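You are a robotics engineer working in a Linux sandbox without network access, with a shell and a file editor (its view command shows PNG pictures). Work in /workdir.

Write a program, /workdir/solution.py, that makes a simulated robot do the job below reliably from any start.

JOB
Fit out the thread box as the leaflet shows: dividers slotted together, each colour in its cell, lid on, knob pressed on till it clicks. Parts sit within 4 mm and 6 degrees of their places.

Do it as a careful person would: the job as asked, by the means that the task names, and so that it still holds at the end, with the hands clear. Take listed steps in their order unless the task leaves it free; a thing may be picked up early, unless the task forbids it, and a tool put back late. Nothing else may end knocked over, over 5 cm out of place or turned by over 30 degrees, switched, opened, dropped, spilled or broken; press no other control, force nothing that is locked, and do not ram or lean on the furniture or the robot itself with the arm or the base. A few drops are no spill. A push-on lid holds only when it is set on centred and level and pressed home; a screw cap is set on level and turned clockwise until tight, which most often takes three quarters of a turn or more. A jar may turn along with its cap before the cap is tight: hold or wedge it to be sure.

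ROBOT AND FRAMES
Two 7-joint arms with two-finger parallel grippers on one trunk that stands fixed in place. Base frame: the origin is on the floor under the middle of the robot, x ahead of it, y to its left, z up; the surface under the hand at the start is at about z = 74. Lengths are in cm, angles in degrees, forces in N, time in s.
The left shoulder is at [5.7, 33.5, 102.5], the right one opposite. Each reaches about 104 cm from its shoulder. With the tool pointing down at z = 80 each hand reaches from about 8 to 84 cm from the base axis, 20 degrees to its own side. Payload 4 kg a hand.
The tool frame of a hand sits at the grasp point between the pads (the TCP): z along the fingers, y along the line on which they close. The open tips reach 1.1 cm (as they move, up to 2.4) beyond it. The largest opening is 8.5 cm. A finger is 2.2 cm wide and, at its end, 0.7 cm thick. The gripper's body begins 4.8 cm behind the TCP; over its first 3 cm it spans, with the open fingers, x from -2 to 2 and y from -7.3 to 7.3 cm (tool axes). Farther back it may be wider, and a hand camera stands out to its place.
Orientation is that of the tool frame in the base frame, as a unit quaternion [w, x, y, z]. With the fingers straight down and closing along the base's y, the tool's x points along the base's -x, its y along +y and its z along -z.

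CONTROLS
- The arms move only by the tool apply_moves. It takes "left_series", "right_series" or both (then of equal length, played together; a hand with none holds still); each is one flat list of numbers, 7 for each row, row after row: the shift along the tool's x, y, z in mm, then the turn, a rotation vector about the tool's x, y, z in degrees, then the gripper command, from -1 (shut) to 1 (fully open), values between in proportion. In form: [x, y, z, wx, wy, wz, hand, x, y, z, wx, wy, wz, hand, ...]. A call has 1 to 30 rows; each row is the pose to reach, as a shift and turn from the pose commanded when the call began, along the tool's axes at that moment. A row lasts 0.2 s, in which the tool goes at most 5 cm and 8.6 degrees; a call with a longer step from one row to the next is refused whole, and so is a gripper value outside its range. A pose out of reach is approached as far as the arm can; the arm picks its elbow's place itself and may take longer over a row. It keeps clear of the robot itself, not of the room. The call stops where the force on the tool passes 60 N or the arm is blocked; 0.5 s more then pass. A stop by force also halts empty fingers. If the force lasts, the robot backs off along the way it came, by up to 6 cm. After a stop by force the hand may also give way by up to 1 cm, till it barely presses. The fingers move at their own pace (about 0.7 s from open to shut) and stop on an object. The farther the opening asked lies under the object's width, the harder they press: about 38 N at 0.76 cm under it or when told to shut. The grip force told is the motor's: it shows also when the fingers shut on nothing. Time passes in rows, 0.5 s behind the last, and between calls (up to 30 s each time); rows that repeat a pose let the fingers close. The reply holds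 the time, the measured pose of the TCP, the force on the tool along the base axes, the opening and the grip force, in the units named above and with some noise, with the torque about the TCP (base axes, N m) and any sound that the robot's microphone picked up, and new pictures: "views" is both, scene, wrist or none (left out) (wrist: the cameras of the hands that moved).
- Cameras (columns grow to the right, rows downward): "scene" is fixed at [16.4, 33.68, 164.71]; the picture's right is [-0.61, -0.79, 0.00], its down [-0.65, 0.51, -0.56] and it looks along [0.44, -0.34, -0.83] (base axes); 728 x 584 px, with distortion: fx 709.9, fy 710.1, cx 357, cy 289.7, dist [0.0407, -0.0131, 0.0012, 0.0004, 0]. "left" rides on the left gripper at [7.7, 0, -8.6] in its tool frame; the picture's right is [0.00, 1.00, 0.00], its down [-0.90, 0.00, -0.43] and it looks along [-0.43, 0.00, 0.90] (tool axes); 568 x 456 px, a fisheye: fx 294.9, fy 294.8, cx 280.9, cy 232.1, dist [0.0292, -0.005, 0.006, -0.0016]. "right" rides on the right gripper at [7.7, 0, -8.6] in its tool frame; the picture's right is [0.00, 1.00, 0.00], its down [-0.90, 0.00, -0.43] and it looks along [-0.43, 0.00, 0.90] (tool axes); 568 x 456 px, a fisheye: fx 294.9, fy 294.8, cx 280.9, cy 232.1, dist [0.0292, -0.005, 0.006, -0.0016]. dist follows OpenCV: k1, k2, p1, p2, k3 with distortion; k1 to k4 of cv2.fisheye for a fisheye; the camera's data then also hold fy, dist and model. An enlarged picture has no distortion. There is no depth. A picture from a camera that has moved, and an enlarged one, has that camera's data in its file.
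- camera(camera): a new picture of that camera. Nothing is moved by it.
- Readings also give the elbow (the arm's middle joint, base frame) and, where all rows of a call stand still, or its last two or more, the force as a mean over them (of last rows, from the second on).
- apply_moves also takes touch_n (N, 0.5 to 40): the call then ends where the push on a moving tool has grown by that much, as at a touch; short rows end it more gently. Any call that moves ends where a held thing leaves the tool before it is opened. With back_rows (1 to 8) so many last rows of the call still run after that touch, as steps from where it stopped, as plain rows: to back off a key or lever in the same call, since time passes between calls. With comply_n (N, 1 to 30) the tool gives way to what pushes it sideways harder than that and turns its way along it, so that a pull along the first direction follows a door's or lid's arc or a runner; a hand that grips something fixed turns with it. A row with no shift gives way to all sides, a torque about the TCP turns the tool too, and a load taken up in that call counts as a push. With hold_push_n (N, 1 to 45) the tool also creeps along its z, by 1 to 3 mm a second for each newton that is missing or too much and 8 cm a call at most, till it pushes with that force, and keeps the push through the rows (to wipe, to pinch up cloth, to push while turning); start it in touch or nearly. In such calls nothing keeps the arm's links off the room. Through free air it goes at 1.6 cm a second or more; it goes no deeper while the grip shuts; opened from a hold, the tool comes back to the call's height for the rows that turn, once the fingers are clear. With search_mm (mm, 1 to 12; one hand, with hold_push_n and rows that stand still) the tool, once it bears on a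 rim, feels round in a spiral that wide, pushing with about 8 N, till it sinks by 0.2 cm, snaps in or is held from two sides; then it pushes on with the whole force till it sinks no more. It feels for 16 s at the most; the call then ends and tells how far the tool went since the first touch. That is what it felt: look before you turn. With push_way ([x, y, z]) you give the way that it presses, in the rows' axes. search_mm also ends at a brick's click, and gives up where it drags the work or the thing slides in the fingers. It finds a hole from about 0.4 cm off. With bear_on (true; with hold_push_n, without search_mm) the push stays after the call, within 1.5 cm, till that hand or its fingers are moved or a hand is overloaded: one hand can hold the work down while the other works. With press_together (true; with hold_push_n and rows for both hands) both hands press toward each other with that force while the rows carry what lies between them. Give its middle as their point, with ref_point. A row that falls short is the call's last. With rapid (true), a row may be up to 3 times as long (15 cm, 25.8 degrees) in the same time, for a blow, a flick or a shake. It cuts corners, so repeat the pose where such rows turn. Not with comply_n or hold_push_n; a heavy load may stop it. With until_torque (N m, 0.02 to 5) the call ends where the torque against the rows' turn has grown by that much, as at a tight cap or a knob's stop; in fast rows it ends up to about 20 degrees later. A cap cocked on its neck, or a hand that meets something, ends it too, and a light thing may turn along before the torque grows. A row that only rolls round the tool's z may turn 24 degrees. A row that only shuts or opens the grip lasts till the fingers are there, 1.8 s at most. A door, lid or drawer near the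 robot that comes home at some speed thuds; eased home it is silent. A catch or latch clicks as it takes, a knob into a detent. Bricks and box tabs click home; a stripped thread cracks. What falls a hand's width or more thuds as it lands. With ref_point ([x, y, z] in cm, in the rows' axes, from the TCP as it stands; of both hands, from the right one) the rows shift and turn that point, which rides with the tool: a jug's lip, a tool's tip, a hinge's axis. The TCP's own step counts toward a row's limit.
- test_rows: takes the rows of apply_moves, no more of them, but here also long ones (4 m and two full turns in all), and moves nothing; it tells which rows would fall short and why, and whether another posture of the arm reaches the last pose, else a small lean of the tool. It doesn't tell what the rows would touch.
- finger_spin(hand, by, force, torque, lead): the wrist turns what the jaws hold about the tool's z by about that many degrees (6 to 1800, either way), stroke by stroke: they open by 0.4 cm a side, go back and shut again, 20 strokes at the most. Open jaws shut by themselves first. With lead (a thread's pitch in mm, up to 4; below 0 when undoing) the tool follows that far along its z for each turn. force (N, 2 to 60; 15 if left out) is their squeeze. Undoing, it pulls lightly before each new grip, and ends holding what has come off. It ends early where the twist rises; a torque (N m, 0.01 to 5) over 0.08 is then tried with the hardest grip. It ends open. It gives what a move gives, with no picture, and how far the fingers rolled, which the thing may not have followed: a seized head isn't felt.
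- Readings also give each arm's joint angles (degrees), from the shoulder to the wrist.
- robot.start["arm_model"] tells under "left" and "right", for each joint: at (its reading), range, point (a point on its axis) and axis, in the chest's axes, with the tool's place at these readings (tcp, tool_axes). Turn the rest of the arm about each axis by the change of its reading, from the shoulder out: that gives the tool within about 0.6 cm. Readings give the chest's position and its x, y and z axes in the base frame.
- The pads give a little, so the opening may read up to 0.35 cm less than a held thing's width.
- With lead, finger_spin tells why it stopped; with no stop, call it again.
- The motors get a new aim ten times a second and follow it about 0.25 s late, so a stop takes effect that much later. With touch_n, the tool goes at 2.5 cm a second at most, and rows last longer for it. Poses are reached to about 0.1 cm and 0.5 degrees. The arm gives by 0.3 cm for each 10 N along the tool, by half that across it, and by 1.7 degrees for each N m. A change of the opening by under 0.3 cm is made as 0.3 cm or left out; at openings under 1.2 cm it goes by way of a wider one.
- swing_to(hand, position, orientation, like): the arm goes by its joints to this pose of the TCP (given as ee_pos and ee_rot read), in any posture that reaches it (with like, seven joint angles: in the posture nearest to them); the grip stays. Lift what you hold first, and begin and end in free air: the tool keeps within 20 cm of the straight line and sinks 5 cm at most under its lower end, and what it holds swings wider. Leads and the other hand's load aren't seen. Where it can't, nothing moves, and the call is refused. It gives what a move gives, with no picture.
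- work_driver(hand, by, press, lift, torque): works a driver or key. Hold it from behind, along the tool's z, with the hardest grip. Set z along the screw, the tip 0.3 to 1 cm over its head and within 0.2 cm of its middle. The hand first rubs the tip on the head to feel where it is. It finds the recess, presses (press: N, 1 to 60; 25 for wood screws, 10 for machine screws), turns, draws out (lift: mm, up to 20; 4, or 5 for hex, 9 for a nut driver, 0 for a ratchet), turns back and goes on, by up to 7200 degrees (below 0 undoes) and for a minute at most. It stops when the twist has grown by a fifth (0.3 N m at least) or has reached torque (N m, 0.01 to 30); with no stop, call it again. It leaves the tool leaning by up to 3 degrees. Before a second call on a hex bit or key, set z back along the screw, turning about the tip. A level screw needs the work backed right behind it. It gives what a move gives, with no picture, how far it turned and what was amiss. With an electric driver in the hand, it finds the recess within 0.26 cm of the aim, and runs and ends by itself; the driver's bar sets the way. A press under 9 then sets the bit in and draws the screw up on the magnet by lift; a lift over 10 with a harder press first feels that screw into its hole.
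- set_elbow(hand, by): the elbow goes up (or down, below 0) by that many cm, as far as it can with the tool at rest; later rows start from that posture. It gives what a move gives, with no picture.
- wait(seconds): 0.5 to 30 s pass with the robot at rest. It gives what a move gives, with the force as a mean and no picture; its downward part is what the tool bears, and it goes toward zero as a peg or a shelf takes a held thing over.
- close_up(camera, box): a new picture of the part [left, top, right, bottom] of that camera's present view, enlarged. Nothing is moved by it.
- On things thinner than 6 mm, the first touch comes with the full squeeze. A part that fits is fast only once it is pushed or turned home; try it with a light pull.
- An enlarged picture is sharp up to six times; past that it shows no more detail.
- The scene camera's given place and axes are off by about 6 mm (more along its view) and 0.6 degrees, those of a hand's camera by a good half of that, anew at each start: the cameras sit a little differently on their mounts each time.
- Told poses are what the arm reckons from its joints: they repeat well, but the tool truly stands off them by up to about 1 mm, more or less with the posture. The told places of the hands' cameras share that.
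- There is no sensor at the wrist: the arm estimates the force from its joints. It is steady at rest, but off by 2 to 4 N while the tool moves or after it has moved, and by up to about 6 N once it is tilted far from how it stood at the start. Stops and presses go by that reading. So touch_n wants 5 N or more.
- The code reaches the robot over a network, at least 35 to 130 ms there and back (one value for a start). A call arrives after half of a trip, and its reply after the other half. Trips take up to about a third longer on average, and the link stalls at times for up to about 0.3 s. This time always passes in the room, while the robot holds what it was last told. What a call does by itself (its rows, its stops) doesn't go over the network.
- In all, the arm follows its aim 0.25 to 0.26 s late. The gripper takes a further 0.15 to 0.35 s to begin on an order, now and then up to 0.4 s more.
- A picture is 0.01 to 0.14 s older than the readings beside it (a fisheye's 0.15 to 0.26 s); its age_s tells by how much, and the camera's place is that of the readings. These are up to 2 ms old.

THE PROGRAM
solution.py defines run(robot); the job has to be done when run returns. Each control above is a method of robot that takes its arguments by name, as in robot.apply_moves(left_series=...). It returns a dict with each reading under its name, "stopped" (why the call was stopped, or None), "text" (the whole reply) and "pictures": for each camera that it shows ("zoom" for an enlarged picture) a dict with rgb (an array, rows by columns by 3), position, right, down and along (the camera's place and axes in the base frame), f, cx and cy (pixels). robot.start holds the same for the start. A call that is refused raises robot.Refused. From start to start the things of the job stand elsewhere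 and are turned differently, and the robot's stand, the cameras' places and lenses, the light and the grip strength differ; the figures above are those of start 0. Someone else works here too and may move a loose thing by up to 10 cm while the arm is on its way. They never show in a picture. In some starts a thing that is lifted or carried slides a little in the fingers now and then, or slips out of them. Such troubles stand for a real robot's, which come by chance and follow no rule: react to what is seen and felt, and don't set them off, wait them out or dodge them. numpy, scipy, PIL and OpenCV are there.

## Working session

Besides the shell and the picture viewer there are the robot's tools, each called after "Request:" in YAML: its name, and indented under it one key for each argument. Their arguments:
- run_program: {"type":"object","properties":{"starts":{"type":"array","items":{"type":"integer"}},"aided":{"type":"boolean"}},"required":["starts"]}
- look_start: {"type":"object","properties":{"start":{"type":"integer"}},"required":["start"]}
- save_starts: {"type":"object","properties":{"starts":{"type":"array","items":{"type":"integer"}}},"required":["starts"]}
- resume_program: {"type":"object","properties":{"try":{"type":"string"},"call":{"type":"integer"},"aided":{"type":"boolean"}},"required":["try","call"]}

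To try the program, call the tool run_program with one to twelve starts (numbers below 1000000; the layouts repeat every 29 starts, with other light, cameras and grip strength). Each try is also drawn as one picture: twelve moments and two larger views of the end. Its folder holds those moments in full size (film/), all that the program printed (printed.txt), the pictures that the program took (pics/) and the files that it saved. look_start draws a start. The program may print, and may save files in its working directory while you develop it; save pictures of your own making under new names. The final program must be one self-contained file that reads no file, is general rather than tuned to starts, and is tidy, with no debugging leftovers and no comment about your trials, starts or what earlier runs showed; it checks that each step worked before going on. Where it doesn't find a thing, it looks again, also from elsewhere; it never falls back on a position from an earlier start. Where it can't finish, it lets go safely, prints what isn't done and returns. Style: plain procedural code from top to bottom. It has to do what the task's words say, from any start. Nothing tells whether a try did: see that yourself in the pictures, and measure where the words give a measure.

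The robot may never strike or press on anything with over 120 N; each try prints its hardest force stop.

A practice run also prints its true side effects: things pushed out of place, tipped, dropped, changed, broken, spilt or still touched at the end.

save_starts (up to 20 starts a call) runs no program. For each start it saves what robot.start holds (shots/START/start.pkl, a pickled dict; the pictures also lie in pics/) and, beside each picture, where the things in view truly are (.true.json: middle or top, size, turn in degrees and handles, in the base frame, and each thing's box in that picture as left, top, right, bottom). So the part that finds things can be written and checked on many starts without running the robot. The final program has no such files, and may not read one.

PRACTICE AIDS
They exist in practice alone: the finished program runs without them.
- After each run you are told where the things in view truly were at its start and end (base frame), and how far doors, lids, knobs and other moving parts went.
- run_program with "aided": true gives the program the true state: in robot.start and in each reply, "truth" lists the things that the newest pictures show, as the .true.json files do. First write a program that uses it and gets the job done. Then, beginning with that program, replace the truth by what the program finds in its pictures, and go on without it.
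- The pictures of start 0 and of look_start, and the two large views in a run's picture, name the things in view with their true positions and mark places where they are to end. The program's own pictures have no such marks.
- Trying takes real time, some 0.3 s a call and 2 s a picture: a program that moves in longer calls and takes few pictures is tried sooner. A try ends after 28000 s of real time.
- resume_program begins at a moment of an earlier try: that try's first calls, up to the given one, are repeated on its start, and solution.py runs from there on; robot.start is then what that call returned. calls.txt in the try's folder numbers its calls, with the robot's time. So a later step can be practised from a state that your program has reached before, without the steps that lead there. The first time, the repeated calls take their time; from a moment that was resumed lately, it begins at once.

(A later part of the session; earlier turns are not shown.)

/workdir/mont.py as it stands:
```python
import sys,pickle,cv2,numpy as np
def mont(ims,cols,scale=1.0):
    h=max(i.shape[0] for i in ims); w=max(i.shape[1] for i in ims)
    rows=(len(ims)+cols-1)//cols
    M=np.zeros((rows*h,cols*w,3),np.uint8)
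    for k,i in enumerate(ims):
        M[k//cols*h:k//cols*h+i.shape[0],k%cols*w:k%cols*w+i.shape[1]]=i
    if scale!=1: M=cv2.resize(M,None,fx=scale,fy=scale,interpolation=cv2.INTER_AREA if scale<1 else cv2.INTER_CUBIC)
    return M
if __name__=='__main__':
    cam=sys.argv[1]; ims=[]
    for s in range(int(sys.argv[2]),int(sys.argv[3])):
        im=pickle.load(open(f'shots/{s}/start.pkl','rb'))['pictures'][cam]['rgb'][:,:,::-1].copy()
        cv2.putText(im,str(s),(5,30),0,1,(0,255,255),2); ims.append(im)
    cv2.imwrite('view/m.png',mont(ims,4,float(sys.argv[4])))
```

```bash
cd /workdir; cat vt.py; cat w2.py; cat tr.sh; ls runs; cat v7.py p1.py
```

```text
# offline helpers for vision tests
import sys,pickle,glob,time,cv2,numpy as np
from mont import mont
def load(*names):
    g={}
    for n in names: exec(compile(open(f'src/{n}.py').read(),f'src/{n}.py','exec'),g)
    return g
def pics_of(g,L):
    P=[]
    for l in L:
        h=l['hand']; x,y,z,w=g['Rotation'].from_matrix(l['tool'][:3,:3]).as_quat()
        g['state']['reply']={h+'_ee_rot':(w,x,y,z),h+'_ee_pos':l['tool'][:3,3],h+'_finger_gap':l['gap']}; o=g['OTHER'][h]; g['state']['reply'].update({o+'_ee_rot':(0,1,0,0),o+'_ee_pos':(34,31*g['SIDE'][o],106),o+'_finger_gap':8.5})
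        P.append(g['picture_from'](l['pic'],h))
    return P
def survey_log(s):
    return pickle.load(open(sorted(glob.glob(f'runs/*_start{s}/log.pkl'))[-1],'rb'))
def truth_of(L):
    T={}
    for l in L:
        for t in l['truth'] or []: T[t['name']+(str(round(t['centre'][0])) if 'div' in t['name'] else '')]=t
    return T
def overlay(g,p,things,others=(),sc=2,gam=.7):
    im=(255*(p['rgb'][:,:,::-1]/255)**gam).astype(np.uint8); im=cv2.resize(im,None,fx=sc,fy=sc,interpolation=cv2.INTER_CUBIC)
    for t in things:
        E=g['seen_edges'](p,t,[*things,*others])
        for u in g['project'](p,E[:,:3]): cv2.circle(im,tuple(np.round(((u+.5)*sc-.5)*16).astype(int).tolist()),10,(0,0,255),-1,cv2.LINE_AA,4)
    return im
def crop(g,p,things,c,half=4.5,size=260,others=(),draw=True):
    u=g['project'](p,np.array([c],float))[0]; r=half*p['focal'][0]/np.linalg.norm(g['eye_of'](p)-c); s=size/2/r
    M=np.array([[s,0,size/2-s*u[0]],[0,s,size/2-s*u[1]]])
    im=cv2.warpAffine((255*(p['rgb'][:,:,::-1]/255)**.7).astype(np.uint8),M,(size,size),flags=cv2.INTER_CUBIC)
    for t in things if draw else []:
        E=g['seen_edges'](p,t,[*things,*others])
        for v in g['project'](p,E[:,:3]): cv2.circle(im,tuple(np.round((M@[*v,1])*16).astype(int).tolist()),10,(0,0,255),-1,cv2.LINE_AA,4)
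    return im
ALL=('a_base','b_motion','c_shapes','d_vision','e_find','f_plan','g_look','h_job')
_R={}
def rec_of(run):
    if run not in _R: _R[run]=pickle.load(open(f'runs/{run}/rec.pkl','rb'))
    return _R[run]
def at(g,run,*ns):
    """restore the state at the first of these pictures and return them"""
    R=rec_of(run); P=[]; files=sorted(glob.glob(f'runs/{run}/pics/*.png')); files=[f for f in files if not f.split('/')[-1].startswith('000')]
    for n in ns[::-1]:
        i,r=next((i,r) for i,r in enumerate(R['rec']) if r['n']==n)
        g['state'].update(pickle.loads(r['state']),reply=r['reply'],ground=R['ground'])
        assert r['hand'] in files[i],(files[i],r['hand'])
        p=g['picture_from'](dict(r['data'],rgb=cv2.imread(files[i])[:,:,::-1].copy()),r['hand']); p['truth']=r['reply'].get('truth'); p['n']=n; P.insert(0,p)
    return P
def true_thing(g,P,name,near):
    k=g['kind_of'](name); off={'box':2.8,'lid':3.6}.get(k,0)
    C=[v for p in P for v in p['truth'] or [] if (name+' reel'==v['name'] if k=='reel' else k in v['name'] and not(k=='lid' and 'knob' in v['name']))]
    v=min(C,key=lambda v:np.linalg.norm(near-v['centre']))
    return dict(kind=k,pose=g['frame'](np.array(v['centre'])-[0,0,off],g['turn']((0,0,v['yaw']))@g['turn']((v['tilt'],0,0))))
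from vt import *
g=load(*ALL); globals().update(g)
ims=[]
for run,ns,name in [('017_start0',(83,84),'first upper divider'),('017_start19',(170,171),'second upper divider')]:
    P=at(g,run,*ns); t=true_thing(g,P,name,place(state['things'][name])); oth=[v for k,v in state['things'].items() if k not in(name,'box')]
    b=true_thing(g,P,'box',place(state['things']['box']))
    T=tool('left'); e=max([carry(t['pose'],(s*7.5,0,-1.8)) for s in(1,-1)],key=lambda p:p@T[:3,0])
    ims.append(np.hstack([crop(g,P[0],[t],e,2.2,440,oth+[b]),crop(g,P[0],[t],place(t),9,440,oth+[b],draw=False),crop(g,P[1],[t,b],place(t)-3*Z,11,440,oth),crop(g,P[1],[t,b],place(t)-3*Z,11,440,oth,draw=False)]))
cv2.imwrite('view/m.png',np.vstack(ims))
#!/bin/bash
R=${1:-$(ls -d runs/* | tail -1)}
grep -v '^#[0-9]* camera\|^#[0-9]* close_up' $R/trace.txt | sed 's/; the commanded pose[^;]*\(got\|one\)//; s/<run//; s/stopped in row \([0-9]*\) ([a-z]* hand): the force on the tool changed by as much as was asked/TOUCH\1/; s/ {}//'
002_start1
004_start4
005_start27
006_start17
007_start17
008_start0
009_start0
010_start0
011_start0
012_start3
013_start3
014_start0
015_start0
016_start116
016_start117
016_start118
016_start119
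016_start120
016_start121
016_start122
016_start123
016_start124
016_start125
016_start126
016_start127
017_start0
017_start11
017_start19
017_start5
from vt import *
g=load('a_base','b_motion','c_shapes','d_vision','e_find'); globals().update(g)
np.set_printoptions(precision=2,suppress=True,linewidth=200)
ims=[]; CAL={}
for s in map(int,sys.argv[1:]):
    L=survey_log(s); T=truth_of(L); state.update(mount={h:np.eye(4) for h in SIDE},wood={h:np.array([.12,-.19,0]) for h in SIDE},things={}); t0=time.time(); P=pics_of(g,L)
    calibrate(P); search(NAMES,P,*AREA,FLOORS[:2]); map_ground(P); th=state['things']; out=[]; worst=0; emin={}
    for n in NAMES:
        if n not in th: out.append(f'MISSING {n}'); continue
        t=th[n]; k=t['kind']; c=carry(t['pose'],(0,0,{'box':2.8,'lid':3.6}.get(k,0)))
        C=[v for m,v in T.items() if (n+' reel'==m if k=='reel' else k in m and not(k=='lid' and 'knob' in m))]; v=min(C,key=lambda v:np.linalg.norm(c-v['centre'])); d=c-v['centre']
        ti=tilt_of(t); dt=abs(ti-v['tilt']) if k!='reel' else abs(min(ti,180-ti)-min(v['tilt'],180-v['tilt']))
        emin[k]=min(emin.get(k,9),round(float(t['evidence']),2)); mf=misfit(n,t,P)
        if abs(d).max()>.16 or dt>4 or mf>.3: out.append(f'{n} {d} t{ti:.0f}/{v["tilt"]} m{mf:.2f}'+(f' {t["tint"]}' if mf>.3 and k!='divider' else ''))
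    b=th['box']; b2=dict(b,pose=b['pose']@frame(R=turn(Z*180)))
    if abs(wrap(heading(b['pose'][:3,0])-T['thread box']['yaw']))>90: b,b2=b2,b
    print(s,round(time.time()-t0),emin,'label',np.array(label_marks(P,b)),np.array(label_marks(P,b2)),'; '.join(out))
    ims.append(cv2.cvtColor(((state['ground'][::-1,::-1]-74)*400).astype(np.uint8),8)); CAL[s]=dict(state,reply=None)
cv2.imwrite('view/m.png',mont(ims,4,2.6)); pickle.dump(CAL,open(f'cal_{sys.argv[1]}.pkl','wb'))
# offline planner test on true layouts
from vt import *
import json
g=load('a_base','b_motion','c_shapes','d_vision','e_find','f_plan'); globals().update(g)
np.set_printoptions(precision=1,suppress=True,linewidth=200)
def settool(h,T):
    x,y,z,w=Rotation.from_matrix(T[:3,:3]).as_quat(); state['reply'].update({h+'_ee_rot':(w,x,y,z),h+'_ee_pos':T[:3,3]})
def desc(T):
    return f"y{heading(np.cross(Z,T[:3,1])*-1*-1):.0f}p{np.degrees(np.arcsin(T[2,0])):.0f}r{np.degrees(np.arcsin(T[2,1])):.0f}"
def why(h,t,goals):
    import collections
    obst=solids_of(o for o in state['things'].values() if o is not t); w=WIDTH[t['kind']]
    def r(T,op):
        if T[2,2]>=-.4: return 'flat'
        if np.linalg.norm(hand_line(T)[:,None]-hand_line(tool(OTHER[h])),axis=-1).min()<16: return 'other'
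        if carry(T,hand_points(8.5))[:,1].min()<state['wall']: return 'wall'
        if not np.isfinite(posture(h,T)[1]): return 'reach'
        if not np.isfinite(posture(h,shifted(T,ENTRY*Z))[1]): return 'reach7'
        if not np.isfinite(room_cost(T,(w,op),[])): return 'ground'
        return 'ok' if np.isfinite(room_cost(T,(w,op),obst)) else 'room'
    G=list(divider_grips(t['pose']) if t['kind']=='divider' else round_grips(t)); C=collections.defaultdict(collections.Counter); E=collections.defaultdict(collections.Counter)
    for grip,pose,op,_ in G:
        a=r(grip,op); k=round(np.degrees(np.arcsin(grip[2,0]))/5)*5; C[k][a]+=1
        if a=='ok':
            for goal in goals: E[k][r(goal@inverse(inverse(grip)@pose),w+.9)]+=1
    for k in sorted(C): print('  ',k,dict(C[k]),'->',dict(E[k]))
for s in range(int(sys.argv[1]),int(sys.argv[2])):
    T={}
    for c in ['scene','left','right']:
        for t in json.load(open(f'shots/{s}/pics/000_{c}.true.json'))['things']: T[(t['name'],tuple(t['centre']))]=t
    th={}; D=sorted([t for t in T.values() if 'div' in t['name']],key=lambda t:t['centre'][0])
    for n,t in zip(DIVIDERS,D): th[n]=dict(kind='divider',pose=frame(t['centre'],tipped(t['yaw'],t['tilt'])))
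    for t in T.values():
        n=t['name']; c=np.array(t['centre'])
        if n=='thread box': th['box']=dict(kind='box',pose=frame(c-2.8*Z,tipped(t['yaw'],0)))
        elif n=='window lid': th['lid']=dict(kind='lid',pose=frame(c-3.6*Z,tipped(t['yaw'],0)))
        elif n=='lid knob': th['knob']=dict(kind='knob',pose=frame(c,tipped(t['yaw'],t['tilt'])))
        elif 'reel' in n:
            yaw=t['yaw']+90
            if 20<t['tilt']<70: yaw=heading(place(th['box'])-c)
            th[n.split()[0]]=dict(kind='reel',pose=frame(c,tipped(yaw if t['tilt']>10 else 0,t['tilt'])))
    gr=np.full((64,124),TABLE+.6); gr[:20,:]=TABLE
    for n,t in th.items():
        if t['kind'] in('reel','knob'):
            i,j=np.rint(place(t)[:2]-AREA[0]).astype(int); low=round(place(t)[2],1) in (75.7,76.9,77.2) and t['kind']=='reel' or place(t)[2]<75.4
            gr[max(i-3,0):i+4,max(j-3,0):j+4]=TABLE+(0 if low else .6)
    state.update(things=th,ground=gr,reply={},shoulder={h:np.array([5.7,33.5*SIDE[h],102.5]) for h in SIDE},wall=min(place(t)[1]-(9 if n=='lid' else 0) for n,t in th.items())-11)
    b=place(th['box']); W={}
    for h in SIDE: settool(h,frame((44,31*SIDE[h],102),aim(0)))
    for h in SIDE: settool(OTHER[h],frame((44,-61*SIDE[h],102),aim(0))); W[h]=viewpoint(h,b+(-20,29*SIDE[h],30),b+8*Z)
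    out=[]; t0=time.time()
    for n in ORDER:
        if n not in th: out.append(n+'?'); continue
        t=th[n]
        for k in range(5):
            h='left' if place(t)[1]>b[1] else 'right'
            settool(OTHER[h],W[OTHER[h]]); up=stands(t); t1=time.time()
            for goals in next_places(n):
                p=plan_carry(h,t,goals)
                if p and p['cost']<10: break
            if len(sys.argv)>3 and (p is None or n=="knob" and k==1): why(h,t,next_places(n)[0])
            if p is None: out.append(f'**NONE {n} {place(t)} t{tilt_of(t):.0f}**'); t['pose']=places_of(n)[0]; break
            if p['cost']>5 or not up: out.append(f"{n[:8]}{'' if up else '^'} c{p['cost']:.1f} {desc(t['pose']@p['grip'])}>{desc(p['goal']@inverse(p['hold']))}")
            t['pose']=p['goal']
            if up: break
    print(s,f'{time.time()-t0:.0f}s','; '.join(out),flush=True)
```

```bash
cd /workdir; ./tr.sh runs/017_start5 | cut -c1-260 | awk 'NR>38' | head -150
```

```text
PLAN first lower divider left cost 0.6 final True from first lower divider [64.95 28.19 76.41] y89.9 t0.0 | err[ 0.05 -0.01  0.01] y-90.0 t0
#33 t113 set_opening<take l n4  p[48.87, -0.9, 91.76] y180p-15r-0 F[1.1, -1.1, -1.1] g1.98 q[9, 48, -64, 89, 60, 70, 94]  
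#34 t118 travel<take l n22  p[56.04, 12.3, 88.84] y-59p8r-5 F[-0.2, 0.1, -0.8] g1.98 q[-5, 42, -46, 90, 38, 53, 7]  
#35 t121 travel<take l n13  p[60.28, 19.87, 87.11] y12p2r8 F[0.6, 0.1, -1.3] g1.98 q[-7, 43, -30, 83, 18, 53, -37]  
#36 t124 travel<take l n15  p[64.97, 28.35, 85.09] y90p-10r0 F[-0.3, 0.4, 0.2] g1.98 q[-7, 49, -12, 70, -2, 61, -90]  
   refit [37] OK ev0.31 moved0.31 first lower divider [64.67 28.08 76.4 ] y89.9 t0.0 | err[-0.23 -0.12 -0.  ] y-90.0 t0
#38 t127 lower<take l n11 {'touch_n': 8} p[64.63, 28.22, 81.49] y90p-10r0 F[0.1, -0.5, -0.5] g1.98 q[-6, 51, -11, 73, -2, 56, -90]  
   refit [39] OK ev0.34 moved0.07 first lower divider [64.65 28.15 76.4 ] y89.8 t0.0 | err[-0.25 -0.05 -0.  ] y-90.0 t0
#40 t128 take l n1  p[64.67, 28.32, 81.18] y90p-10r-0 F[0.8, 0.7, -0.2] g1.98 q[-7, 52, -11, 73, -2, 56, -89]  
#41 t130 lower<take l n7 {'touch_n': 8} p[64.64, 28.29, 79.0] y90p-10r-0 F[-1.4, 0.6, -0.1] g1.98 q[-7, 54, -12, 73, 0, 54, -90]  
#42 t132 set_opening<take l n4  p[64.67, 28.29, 79.03] y90p-10r-0 F[0.4, 0.7, -0.2] g0.38 q[-7, 54, -12, 73, 0, 54, -90]  
#43 t134 rise<take l n7  p[64.72, 28.23, 87.1] y90p-10r-0 F[-0.7, 0.3, -0.8] g0.38 q[-6, 48, -12, 69, -1, 64, -91]  
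#44 t137 travel<put l n11  p[66.94, -1.48, 86.82] y89p-10r0 F[0.4, -0.4, -0.9] g0.38 q[23, 61, -9, 39, -2, 75, -115]  
   refit [45, 46] OK ev0.35 moved0.09 box [64.32 -1.56 76.8 ] y-91.7 t0.0 | err[0.12 0.04 0.  ] y-92.0 t0
   hold [45, 46] ev0.24>0.39 d[0.08 0.07 0.08][ 0.72 -0.44  0.21] before  err[ 0.04 -0.12  0.01] y-91.0 t0 after first lower divider [67.01 -1.56 84.12] y88.4 t0.7 | err[ 0.11 -0.06 -0.08] y-91.0 t0
#47 t139 lower<put l n6 {'touch_n': 8} p[66.95, -1.59, 84.79] y89p-9r1 F[0.3, 0.4, 0.7] g0.38 q[23, 62, -8, 42, -1, 72, -115]  
#48 t142 lower<put l n13 {'touch_n': 12} p[66.92, -1.55, 80.41] y89p-10r1 F[-0.4, 0.6, -0.2] g0.38 q[22, 64, -10, 45, 0, 66, -115]  
#49 t144 set_opening<put l n4  p[66.92, -1.55, 80.41] y89p-10r1 F[-0.7, 0.6, -0.2] g1.47 q[22, 64, -10, 45, 0, 66, -115]  
#50 t145 rise<put l n4  p[66.94, -1.54, 85.21] y89p-10r1 F[0.7, 0.9, -0.9] g1.47 q[23, 62, -10, 42, 0, 72, -116]  
   refit [51, 52] OK ev0.38 moved0.04 box [64.28 -1.54 76.8 ] y-91.8 t0.0 | err[0.08 0.06 0.  ] y-92.0 t0
   refit [51, 52] OK ev0.36 moved0.50 first lower divider [67.01 -2.09 77.8 ] y88.0 t0.0 | err[ 0.11 -0.49  0.  ] y-92.0 t0
#53 t148 set_opening<open_wide l n4  p[66.93, -1.54, 85.17] y89p-10r1 F[0.5, 0.5, -0.4] g8.51 q[23, 62, -10, 42, 0, 72, -116]  
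#54 t151 travel<watch_box l n11  p[49.87, 17.97, 100.44] y120p-30r0 F[0.9, -0.6, -0.2] g8.51 q[-13, 14, -19, 108, -28, 45, -106]  
PLAN first lower divider right cost 0.3 final True from first lower divider [67.01 -2.09 77.8 ] y88.0 t0.0 | err[ 0.11 -0.49  0.  ] y-92.0 t0 OLD
#55 t154 set_opening<take r n4  p[49.72, -21.07, 100.41] y-120p-30r-0 F[-1.0, -1.0, 0.9] g1.95 q[-23, 14, -26, 108, -27, 46, -104]  
#56 t157 travel<take r n11  p[67.05, -2.23, 84.97] y-92p-5r0 F[-0.9, 1.1, 0.6] g1.95 q[21, 61, -13, 43, 7, 74, -121]  
   refit [57] OK ev0.33 moved0.18 first lower divider [66.89 -1.97 77.8 ] y88.3 t0.0 | err[-0.01 -0.37  0.  ] y-92.0 t0
#58 t159 lower<take r n7 {'touch_n': 8} p[66.91, -2.04, 82.84] y-92p-5r-0 F[-0.2, -1.7, 0.5] g1.95 q[21, 62, -12, 45, 7, 71, -120]  
   refit [59] OK ev0.28 moved0.08 first lower divider [66.88 -1.88 77.8 ] y88.2 t0.0 | err[-0.02 -0.28  0.  ] y-92.0 t0
#60 t160 take r n1  p[66.87, -1.97, 82.59] y-91p-5r0 F[0.5, -3.5, -0.1] g1.95 q[21, 62, -13, 45, 7, 71, -120]  
#61 t162 lower<take r n7 {'touch_n': 8} p[66.84, -1.94, 80.41] y-92p-5r-0 F[0.7, -1.7, 0.4] g1.95 q[21, 64, -12, 46, 7, 68, -120]  
#62 t164 set_opening<take r n4  p[66.86, -1.94, 80.41] y-92p-5r-0 F[1.1, -2.1, 0.5] g0.38 q[21, 64, -12, 46, 7, 68, -120]  
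#63 t166 rise<take r n6  p[66.87, -1.96, 87.09] y-92p-5r-0 F[-0.4, 0.9, 0.4] g0.38 q[21, 60, -12, 41, 6, 77, -120]  
   refit [64, 65] OK ev0.43 moved0.09 box [64.2  -1.51 76.8 ] y-91.7 t0.0 | err[0.   0.09 0.  ] y-92.0 t0
   hold [64, 65] ev0.32>0.49 d[-0.49  0.04 -0.23][ 0.15 -0.05 -0.04] before  err[-0.02 -0.29 -0.03] y-92.0 t0 after first lower divider [66.86 -1.43 84.74] y88.2 t0.3 | err[-0.04  0.17  0.24] y-92.0 t0
#66 t168 lower<put r n8 {'touch_n': 8} p[66.95, -2.12, 84.4] y-92p-5r-0 F[-0.4, 0.0, 2.2] g0.38 q[21, 61, -11, 44, 6, 73, -120]  
#67 t171 lower<put r n13 {'touch_n': 12} p[66.91, -2.07, 80.4] y-92p-5r0 F[-2.2, -1.3, 6.0] g0.38 q[21, 64, -13, 46, 7, 69, -120]  
#68 t174 set_opening<put r n4  p[66.9, -2.08, 80.42] y-92p-5r0 F[-0.8, -0.9, 0.2] g1.47 q[20, 64, -13, 46, 7, 69, -120]  
#69 t175 rise<put r n4  p[66.88, -2.13, 84.71] y-92p-5r0 F[0.8, -1.3, -2.5] g1.47 q[21, 61, -12, 43, 7, 74, -120]  
   refit [70, 71] OK ev0.41 moved0.03 box [64.18 -1.5  76.8 ] y-91.7 t0.0 | err[-0.02  0.1   0.  ] y-92.0 t0
   refit [70, 71] OK ev0.31 moved0.81 first lower divider [66.44 -1.07 78.57] y88.6 t1.1 | err[-0.46  0.73  0.77] y-91.0 t0
#72 t176 rise<open_wide r n1  p[66.87, -2.16, 85.14] y-92p-5r0 F[0.0, -0.9, -1.5] g1.47 q[21, 61, -12, 43, 6, 75, -120]  
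#73 t178 set_opening<open_wide r n4  p[66.86, -2.16, 85.1] y-92p-5r0 F[-0.1, -0.8, -1.4] g8.51 q[21, 61, -12, 43, 6, 75, -120]  
#74 t181 travel<watch_box r n11  p[49.71, -20.95, 100.45] y-120p-30r0 F[-0.2, 0.1, -0.4] g8.51 q[-23, 14, -26, 108, -27, 46, -104]  
PLAN first lower divider left cost 0.3 final True from first lower divider [66.44 -1.07 78.57] y88.6 t1.1 | err[-0.46  0.73  0.77] y-91.0 t0 OLD
#75 t184 set_opening<take l n4  p[49.87, 17.98, 100.45] y120p-30r0 F[0.5, -0.4, -1.8] g1.95 q[-13, 14, -19, 108, -28, 45, -106]  
#76 t188 travel<take l n19  p[57.92, 8.85, 93.05] y17p2r20 F[1.0, -0.5, -0.9] g1.95 q[-3, 37, -32, 86, 7, 47, -43]  
#77 t193 travel<take l n22  p[66.35, -0.95, 85.15] y-91p10r0 F[0.4, 1.7, -0.3] g1.95 q[12, 67, -47, 43, 35, 76, 51]  
   refit [78] OK ev0.29 moved0.58 first lower divider [66.89 -1.14 78.22] y88.3 t0.2 | err[-0.01  0.66  0.42] y-91.0 t0
#79 t195 lower<take l n6 {'touch_n': 8} p[66.87, -1.05, 83.25] y-92p10r-1 F[0.5, 1.0, -0.2] g1.95 q[12, 68, -46, 45, 36, 72, 51]  
   refit [80] OK ev0.28 moved0.43 first lower divider [66.87 -1.2  77.8 ] y88.4 t0.0 | err[-0.03  0.6   0.  ] y-91.0 t0
#81 t196 take l n1  p[66.83, -0.99, 82.54] y-92p10r-1 F[-0.4, 0.8, -1.1] g1.95 q[12, 68, -46, 45, 36, 72, 50]  
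#82 t198 lower<take l n6 {'touch_n': 8} p[66.77, -1.07, 80.47] y-92p10r-1 F[-0.1, -0.4, -0.8] g1.95 q[11, 70, -47, 47, 38, 70, 50]  
#83 t200 set_opening<take l n4  p[66.81, -1.06, 80.49] y-92p10r-1 F[-0.6, 0.0, -0.9] g0.38 q[11, 70, -47, 46, 38, 70, 50]  
#84 t202 rise<take l n6  p[66.77, -1.04, 87.03] y-92p10r-1 F[-1.0, 0.1, -1.3] g0.38 q[12, 66, -48, 42, 36, 77, 51]  
#85 t203 travel<put l n2  p[66.81, -1.5, 86.97] y-92p10r-1 F[0.2, 0.5, -1.9] g0.38 q[13, 66, -47, 41, 36, 78, 51]  
   refit [86, 87] OK ev0.41 moved0.17 box [64.18 -1.67 76.8 ] y-91.9 t0.0 | err[-0.02 -0.07  0.  ] y-92.0 t0
   hold [86, 87] ev0.22>0.34 d[0.65 0.07 0.08][ 0.84 -0.19  0.12] before  err[0.05 0.57 0.06] y-92.0 t1 after first lower divider [66.76 -2.28 84.39] y88.3 t0.9 | err[-0.04 -0.08  0.09] y-92.0 t1
#88 t205 lower<put l n7 {'touch_n': 8} p[67.03, -0.89, 84.65] y-92p10r-0 F[0.3, 0.7, -0.8] g0.38 q[12, 68, -47, 42, 36, 75, 52]  
#89 t208 lower<put l n13 {'touch_n': 12} p[66.92, -1.0, 80.44] y-92p10r-0 F[-0.4, -0.2, 2.8] g0.38 q[12, 70, -46, 45, 36, 71, 51]  
#90 t210 set_opening<put l n4  p[66.94, -1.08, 80.27] y-92p11r-0 F[-1.1, 0.3, 0.8] g1.47 q[12, 70, -46, 44, 36, 71, 52]  
#91 t212 rise<put l n5  p[66.88, -1.1, 85.26] y-92p10r-0 F[-0.3, -0.7, -1.2] g1.47 q[12, 68, -48, 41, 36, 77, 52]  
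   refit [92, 93] OK ev0.42 moved0.06 box [64.17 -1.61 76.8 ] y-91.8 t0.0 | err[-0.03 -0.01  0.  ] y-92.0 t0
   refit [92, 93] OK ev0.26 moved0.76 first lower divider [67.28 -1.34 77.39] y87.9 t0.5 | err[ 0.38  0.36 -0.41] y-92.0 t0
PLAN first lower divider left cost 0.6 final True from first lower divider [67.28 -1.34 77.39] y87.9 t0.5 | err[ 0.38  0.36 -0.41] y-92.0 t0
#94 t214 set_opening<take l n4  p[66.91, -1.06, 85.21] y-92p11r-0 F[-0.5, -0.7, -0.9] g1.98 q[12, 68, -48, 41, 36, 77, 52]  
#95 t218 travel<take l n15  p[67.16, -1.09, 85.27] y-5p1r10 F[0.7, 0.1, -0.2] g1.98 q[16, 65, -34, 40, 23, 75, -30]  
#96 t222 travel<take l n17  p[67.19, -1.27, 85.12] y88p-10r0 F[0.2, 0.0, -0.9] g1.98 q[20, 63, -18, 40, 7, 74, -117]  
   refit [97] OK ev0.17 moved0.41 first lower divider [66.97 -1.07 77.38] y87.8 t0.8 | err[ 0.07  0.63 -0.42] y-92.0 t0
#98 t224 lower<take l n8 {'touch_n': 8} p[67.08, -0.9, 82.43] y88p-10r-1 F[-0.2, -0.1, -0.8] g1.98 q[20, 66, -18, 40, 7, 73, -116]  
   refit [99] OK ev0.11 moved0.54 first lower divider [66.98 -0.72 77.8 ] y87.9 t0.0 | err[0.08 0.98 0.  ] y-92.0 t0
#100 t226 take l n1  p[66.94, -0.58, 82.56] y88p-10r-0 F[-0.4, -0.2, -0.7] g1.98 q[19, 64, -18, 43, 7, 70, -117]  
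#101 t227 lower<take l n6 {'touch_n': 8} p[66.99, -0.56, 80.43] y88p-10r-0 F[0.1, -0.3, -0.3] g1.98 q[19, 65, -17, 44, 7, 68, -116]  
#102 t229 set_opening<take l n4  p[66.97, -0.56, 80.45] y88p-10r-0 F[-0.7, -0.3, -0.1] g0.38 q[19, 65, -17, 44, 7, 68, -117]  
#103 t231 rise<take l n6  p[67.01, -0.62, 87.08] y88p-10r-0 F[0.5, 0.4, 0.3] g0.38 q[20, 62, -17, 39, 6, 77, -116]  
#104 t232 travel<put l n2  p[66.92, -1.57, 87.0] y88p-10r-0 F[0.6, 0.6, -0.6] g0.38 q[20, 62, -17, 38, 6, 76, -117]  
   refit [105, 106] OK ev0.34 moved0.18 box [64.34 -1.69 76.8 ] y-92.3 t0.0 | err[ 0.14 -0.09  0.  ] y-92.0 t0
   hold [105, 106] ev0.12>0.42 d[-0.92  0.1   0.31][-0.67 -1.    0.68] before  err[ 0.1   0.97 -0.01] y-92.0 t1 after first lower divider [66.97 -2.69 84.25] y87.5 t1.7 | err[ 0.17  0.01 -0.15] y-92.0 t1
#107 t234 lower<put l n7 {'touch_n': 8} p[67.05, -0.71, 84.82] y89p-9r-1 F[0.1, 0.8, -0.8] g0.38 q[20, 64, -16, 38, 6, 76, -117]  
#108 t237 lower<put l n13 {'touch_n': 12} p[67.03, -0.69, 80.51] y88p-9r-1 F[2.3, 1.7, 0.2] g0.38 q[20, 66, -17, 41, 8, 71, -117]  
#109 t239 set_opening<put l n4  p[66.94, -0.7, 80.5] y88p-9r-1 F[-0.1, 0.0, -1.2] g1.47 q[20, 66, -17, 41, 8, 71, -117]  
#110 t241 rise<put l n4  p[66.96, -0.71, 85.2] y88p-9r-1 F[0.7, 0.5, -1.2] g1.47 q[20, 64, -17, 38, 7, 77, -117]  
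   refit [111, 112] OK ev0.37 moved0.15 box [64.27 -1.55 76.8 ] y-92.3 t0.0 | err[0.07 0.05 0.  ] y-92.0 t0
   refit [111, 112] OK ev0.26 moved0.25 first lower divider [66.97 -1.82 77.8 ] y87.4 t0.0 | err[ 0.17 -0.02  0.  ] y-92.0 t0
PLAN second lower divider left cost 0.4 final True from second lower divider [68.72 28.19 76.42] y89.6 t0.0 | err[ 0.32 -0.01  0.02] y-90.0 t0
#113 t244 set_opening<take l n4  p[66.95, -0.69, 85.14] y88p-9r-1 F[0.6, 0.5, -1.1] g1.98 q[20, 64, -17, 38, 7, 77, -117]  
#114 t248 travel<take l n16  p[67.9, 13.72, 85.18] y-1p-1r4 F[0.1, -0.2, -0.1] g1.98 q[4, 60, -32, 52, 24, 74, -27]  
#115 t252 travel<take l n17  p[68.73, 28.11, 85.01] y-91p0r-0 F[0.5, 0.3, -1.5] g1.98 q[-14, 62, -49, 58, 43, 76, 64]  
   refit [116] OK ev0.24 moved0.35 second lower divider [68.39 28.31 76.4 ] y89.9 t0.0 | err[-0.01  0.11 -0.  ] y-90.0 t0
#117 t255 lower<take l n11 {'touch_n': 8} p[68.43, 28.36, 81.41] y-90p-0r0 F[0.8, 0.9, -0.4] g1.98 q[-14, 64, -48, 60, 44, 72, 62]  
   refit [118] OK ev0.28 moved0.11 second lower divider [68.38 28.42 76.4 ] y89.7 t0.0 | err[-0.02  0.22 -0.  ] y-90.0 t0
#119 t256 take l n1  p[68.32, 28.46, 81.21] y-90p-0r0 F[0.5, 0.8, -0.3] g1.98 q[-14, 64, -47, 61, 44, 72, 62]  
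#120 t258 lower<take l n7 {'touch_n': 8} p[68.39, 28.38, 79.01] y-90p0r0 F[0.2, 1.2, -0.2] g1.98 q[-14, 66, -47, 61, 44, 70, 62]  
#121 t260 set_opening<take l n4  p[68.43, 28.38, 79.01] y-90p0r0 F[-0.2, 0.4, 0.2] g0.38 q[-14, 66, -47, 61, 44, 70, 62]  
#122 t262 rise<take l n7  p[68.35, 28.32, 87.11] y-90p0r0 F[-0.3, 0.9, -1.5] g0.38 q[-14, 60, -49, 57, 42, 79, 64]  
#123 t264 travel<put l n11  p[61.58, -1.39, 86.98] y-92p-0r-0 F[-0.6, 0.2, -0.7] g0.38 q[17, 63, -47, 47, 41, 82, 42]  
   refit [124, 125] OK ev0.36 moved0.19 box [64.27 -1.74 76.8 ] y-92.3 t0.0 | err[ 0.07 -0.14  0.  ] y-92.0 t0
   hold [124, 125] ev0.23>0.35 d[ 0.46  0.07 -0.15][0.5  0.12 0.33] before  err[-0.01  0.21 -0.04] y-92.0 t0 after second lower divider [61.5  -1.85 84.51] y87.4 t0.7 | err[-0.1  -0.25  0.11] y-92.0 t0
#126 t267 lower<put l n7 {'touch_n': 8} p[61.7, -1.23, 84.56] y-92p-0r1 F[-0.5, 0.6, -0.2] g0.38 q[17, 65, -46, 48, 41, 80, 42]  
#127 t270 lower<put l n13 {'touch_n': 12} p[61.67, -1.14, 80.36] y-92p0r0 F[-2.1, 0.1, 4.2] g0.38 q[16, 68, -47, 52, 44, 75, 40]  
#128 t272 set_opening<put l n4  p[61.67, -1.13, 80.37] y-92p0r0 F[0.3, 0.6, 0.0] g1.47 q[16, 67, -47, 52, 44, 75, 40]  
#129 t274 rise<put l n4  p[61.66, -1.16, 84.92] y-92p0r0 F[0.3, 0.6, -1.2] g1.47 q[16, 64, -47, 49, 42, 80, 42]  
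   refit [130, 131] OK ev0.43 moved0.13 box [64.24 -1.61 76.8 ] y-92.3 t0.0 | err[-0.06 -0.11  0.  ] y-92.0 t0
   refit [130, 131] OK ev0.22 moved0.26 second lower divider [61.57 -1.72 77.8 ] y87.7 t0.0 | err[-0.03 -0.42  0.  ] y-92.0 t0
PLAN first upper divider left cost 0.9 final True from first upper divider [72.6  28.15 76.4 ] y-90.0 t180.0 | err[ 0.4  -0.05  0.  ] y-90.0 t180
#132 t276 set_opening<take l n4  p[61.73, -1.18, 84.85] y-92p0r0 F[-0.4, 0.7, -1.5] g1.98 q[16, 65, -47, 49, 42, 80, 42]  
#133 t279 travel<take l n11  p[72.57, 28.3, 85.2] y-90p5r-0 F[-0.3, 1.5, 0.2] g1.98 q[-13, 67, -50, 44, 41, 81, 70]  
   refit [134] OK ev0.23 moved0.67 first upper divider [71.94 28.24 76.4 ] y-89.4 t180.0 | err[-0.26  0.04 -0.  ] y-90.0 t180
#135 t282 lower<take l n11 {'touch_n': 8} p[71.95, 28.22, 81.39] y-90p5r-0 F[-0.1, 0.5, 0.0] g1.98 q[-14, 68, -49, 49, 42, 76, 68]  
   refit [136] OK ev0.32 moved0.48 first upper divider [72.16 28.66 76.4 ] y-90.2 t180.0 | err[-0.04  0.46 -0.  ] y-90.0 t180
#137 t283 take l n1  p[72.13, 28.73, 81.23] y-90p5r0 F[0.0, 1.4, -0.7] g1.98 q[-14, 69, -49, 48, 41, 76, 70]  
#138 t285 lower<take l n7 {'touch_n': 8} p[72.16, 28.75, 78.99] y-90p5r-0 F[0.4, 0.3, -0.4] g1.98 q[-14, 70, -49, 50, 42, 73, 69]  
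#139 t287 set_opening<take l n4  p[72.15, 28.74, 78.99] y-90p5r-0 F[0.3, 0.3, -0.4] g0.38 q[-14, 70, -49, 50, 42, 73, 69]  
#140 t289 rise<take l n7  p[72.13, 28.75, 87.1] y-90p5r-0 F[1.0, 0.8, -0.9] g0.38 q[-13, 65, -51, 44, 40, 82, 71]  
#141 t293 travel<put l n17  p[63.98, -4.34, 86.87] y-3p5r-0 F[0.4, -0.3, 0.2] g0.38 q[25, 62, -30, 43, 30, 76, -43]  
   refit [142, 143] OK ev0.36 moved0.18 box [64.4 -1.7 76.8] y-92.4 t0.0 | err[ 0.1 -0.2  0. ] y-92.0 t0
   hold [142, 143] ev0.15>0.31 d[ 0.39  0.04 -0.05][ 0.07 -0.03  0.58] before  err[-0.54 -0.04 -0.05] y-3.0 t180 after first upper divider [64.45 -4.4  84.34] y-3.2 t179.7 | err[-0.15 -0.1   0.04] y-3.0 t180
#144 t295 lower<put l n7 {'touch_n': 8} p[63.88, -4.29, 84.76] y-2p5r0 F[-0.8, 0.2, -0.7] g0.38 q[24, 62, -30, 45, 30, 73, -45]  
#145 t297 lower<put l n13 {'touch_n': 12} p[63.77, -4.36, 83.69] y-1p6r0 F[-1.6, 0.8, 1.4] g0.38 q[24, 62, -29, 47, 30, 71, -46] TOUCH7 
#146 t298 rise<travel l n3  p[63.88, -4.34, 86.89] y-1p5r0 F[0.7, -0.3, -1.7] g0.38 q[25, 62, -29, 43, 29, 76, -44]  
   refit [147, 148] OK ev0.40 moved0.09 box [64.34 -1.63 76.8 ] y-92.3 t0.0 | err[ 0.04 -0.13  0.  ] y-92.0 t0
   hold [147, 148] ev0.32>0.32 d[-0.03  0.01  0.04][ 0.64  0.34 -0.15] before  err[-0.07 -0.    0.05] y-2.0 t180 after first upper divider [64.3  -4.41 84.31] y-1.9 t179.4 | err[-0.1  -0.01  0.01] y-2.0 t180
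#149 t301 lower<put l n7 {'touch_n': 8} p[63.84, -4.22, 84.71] y-2p5r1 F[0.9, -0.3, -0.3] g0.38 q[24, 62, -29, 46, 29, 73, -44]  
#150 t303 lower<put l n13 {'touch_n': 12} p[63.78, -4.29, 83.54] y-2p5r1 F[-2.1, 0.5, 0.5] g0.38 q[24, 62, -28, 48, 29, 70, -45] TOUCH8 
#151 t304 rise<travel l n3  p[63.84, -4.22, 86.98] y-2p5r1 F[0.2, 0.8, -0.7] g0.38 q[25, 61, -29, 43, 28, 76, -43]  
   refit [152, 153] OK ev0.40 moved0.04 box [64.36 -1.66 76.8 ] y-92.3 t0.0 | err[ 0.06 -0.16  0.  ] y-92.0 t0
   hold [152, 153] ev0.29>0.34 d[ 0.1   0.02 -0.1 ][-0.08  0.91  0.01] before  err[-0.15 -0.12 -0.1 ] y-2.0 t179 after first upper divider [64.34 -4.34 84.5 ] y-2.5 t179.2 | err[-0.06 -0.14  0.  ] y-2.0 t179
#154 t306 lower<put l n7 {'touch_n': 8} p[63.78, -4.22, 84.58] y-2p4r1 F[0.4, -0.2, 0.0] g0.38 q[25, 63, -28, 44, 28, 74, -43]  
#155 t309 lower<put l n13 {'touch_n': 12} p[63.76, -4.3, 83.52] y-2p4r1 F[-1.9, 1.1, 2.4] g0.38 q[25, 63, -28, 46, 28, 72, -44] TOUCH8 
#156 t310 rise<travel l n3  p[63.89, -4.28, 86.88] y-2p4r1 F[0.0, 0.1, -0.9] g0.38 q[25, 62, -28, 42, 27, 77, -42]  
   refit [157, 158] OK ev0.39 moved0.05 box [64.41 -1.67 76.8 ] y-92.3 t0.0 | err[ 0.11 -0.17  0.  ] y-92.0 t0
   hold [157, 158] ev0.33>0.35 d[-0.02  0.    0.01][-0.04  0.44 -0.02] before  err[-0.04 -0.1   0.1 ] y-2.0 t179 after first upper divider [64.33 -4.4  84.38] y-2.0 t179.6 | err[-0.07 -0.1   0.08] y-2.0 t179
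#159 t312 lower<put l n7 {'touch_n': 8} p[63.84, -4.24, 84.6] y-2p4r1 F[0.9, -0.4, -0.1] g0.38 q[25, 63, -27, 44, 27, 74, -42]  
#160 t315 lower<put l n13 {'touch_n': 12} p[63.85, -4.25, 80.37] y-2p3r1 F[1.1, 0.2, 2.2] g0.38 q[25, 66, -27, 45, 27, 71, -42]  
#161 t317 set_opening<put l n4  p[63.85, -4.24, 80.17] y-2p3r1 F[0.0, -0.1, -0.9] g1.47 q[25, 66, -27, 45, 27, 70, -42]  
#162 t319 rise<put l n5  p[63.85, -4.26, 85.04] y-2p3r1 F[0.2, 0.0, -0.5] g1.47 q[25, 63, -27, 42, 26, 76, -41]  
   refit [163, 164] OK ev0.38 moved0.01 box [64.41 -1.66 76.8 ] y-92.2 t0.0
   refit [163, 164] OK ev0.21 moved0.14 first upper divider [64.24 -4.48 77.8 ] y-2.3 t180.0
PLAN second upper divider left cost 0.8 final True from second upper divider [76.4  28.11 76.4 ] y-90.0 t180.0
#165 t321 set_opening<take l n4  p[63.86, -4.26, 85.02] y-2p3r1 F[0.1, 0.0, -0.2] g2.27 q[25, 63, -27, 42, 26, 76, -41]  
#166 t325 travel<take l n16  p[75.97, 28.12, 85.31] y-90p-0r-4 F[0.8, -1.0, -0.5] g2.27 q[-7, 67, -44, 39, 41, 80, 71]  
   refit [167] OK ev0.38 moved0.39 second upper divider [76.   28.09 76.4 ] y-90.3 t180.0
#168 t328 lower<take l n11 {'touch_n': 8} p[75.7, 28.13, 81.41] y-90p-0r-4 F[0.7, -0.1, -0.6] g2.27 q[-8, 69, -43, 43, 42, 74, 70]  
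   refit [169] OK ev0.37 moved0.03 second upper divider [75.99 28.06 76.4 ] y-90.3 t180.0
#170 t329 take l n1  p[75.76, 28.06, 81.23] y-90p0r-4 F[0.6, 0.8, 0.0] g2.27 q[-8, 69, -43, 42, 41, 75, 71]  
#171 t331 lower<take l n7 {'touch_n': 8} p[75.62, 28.08, 78.96] y-90p-0r-4 F[0.3, 0.7, 0.2] g2.27 q[-8, 70, -42, 44, 42, 72, 69]  
#172 t333 set_opening<take l n4  p[75.67, 28.09, 79.0] y-90p-0r-4 F[1.0, 1.5, 0.1] g0.38 q[-8, 70, -42, 44, 42, 72, 69]  
#173 t335 rise<take l n7  p[75.69, 28.06, 87.07] y-90p-0r-4 F[0.9, 0.4, -1.4] g0.38 q[-7, 66, -44, 36, 41, 83, 72]  
#174 t339 travel<put l n17  p[64.43, 0.98, 86.82] y-3p0r-0 F[1.2, 0.7, 0.2] g0.38 q[20, 61, -28, 43, 25, 80, -37]  
   refit [175, 176] OK ev0.39 moved0.01 box [64.41 -1.66 76.8 ] y-92.2 t0.0
```

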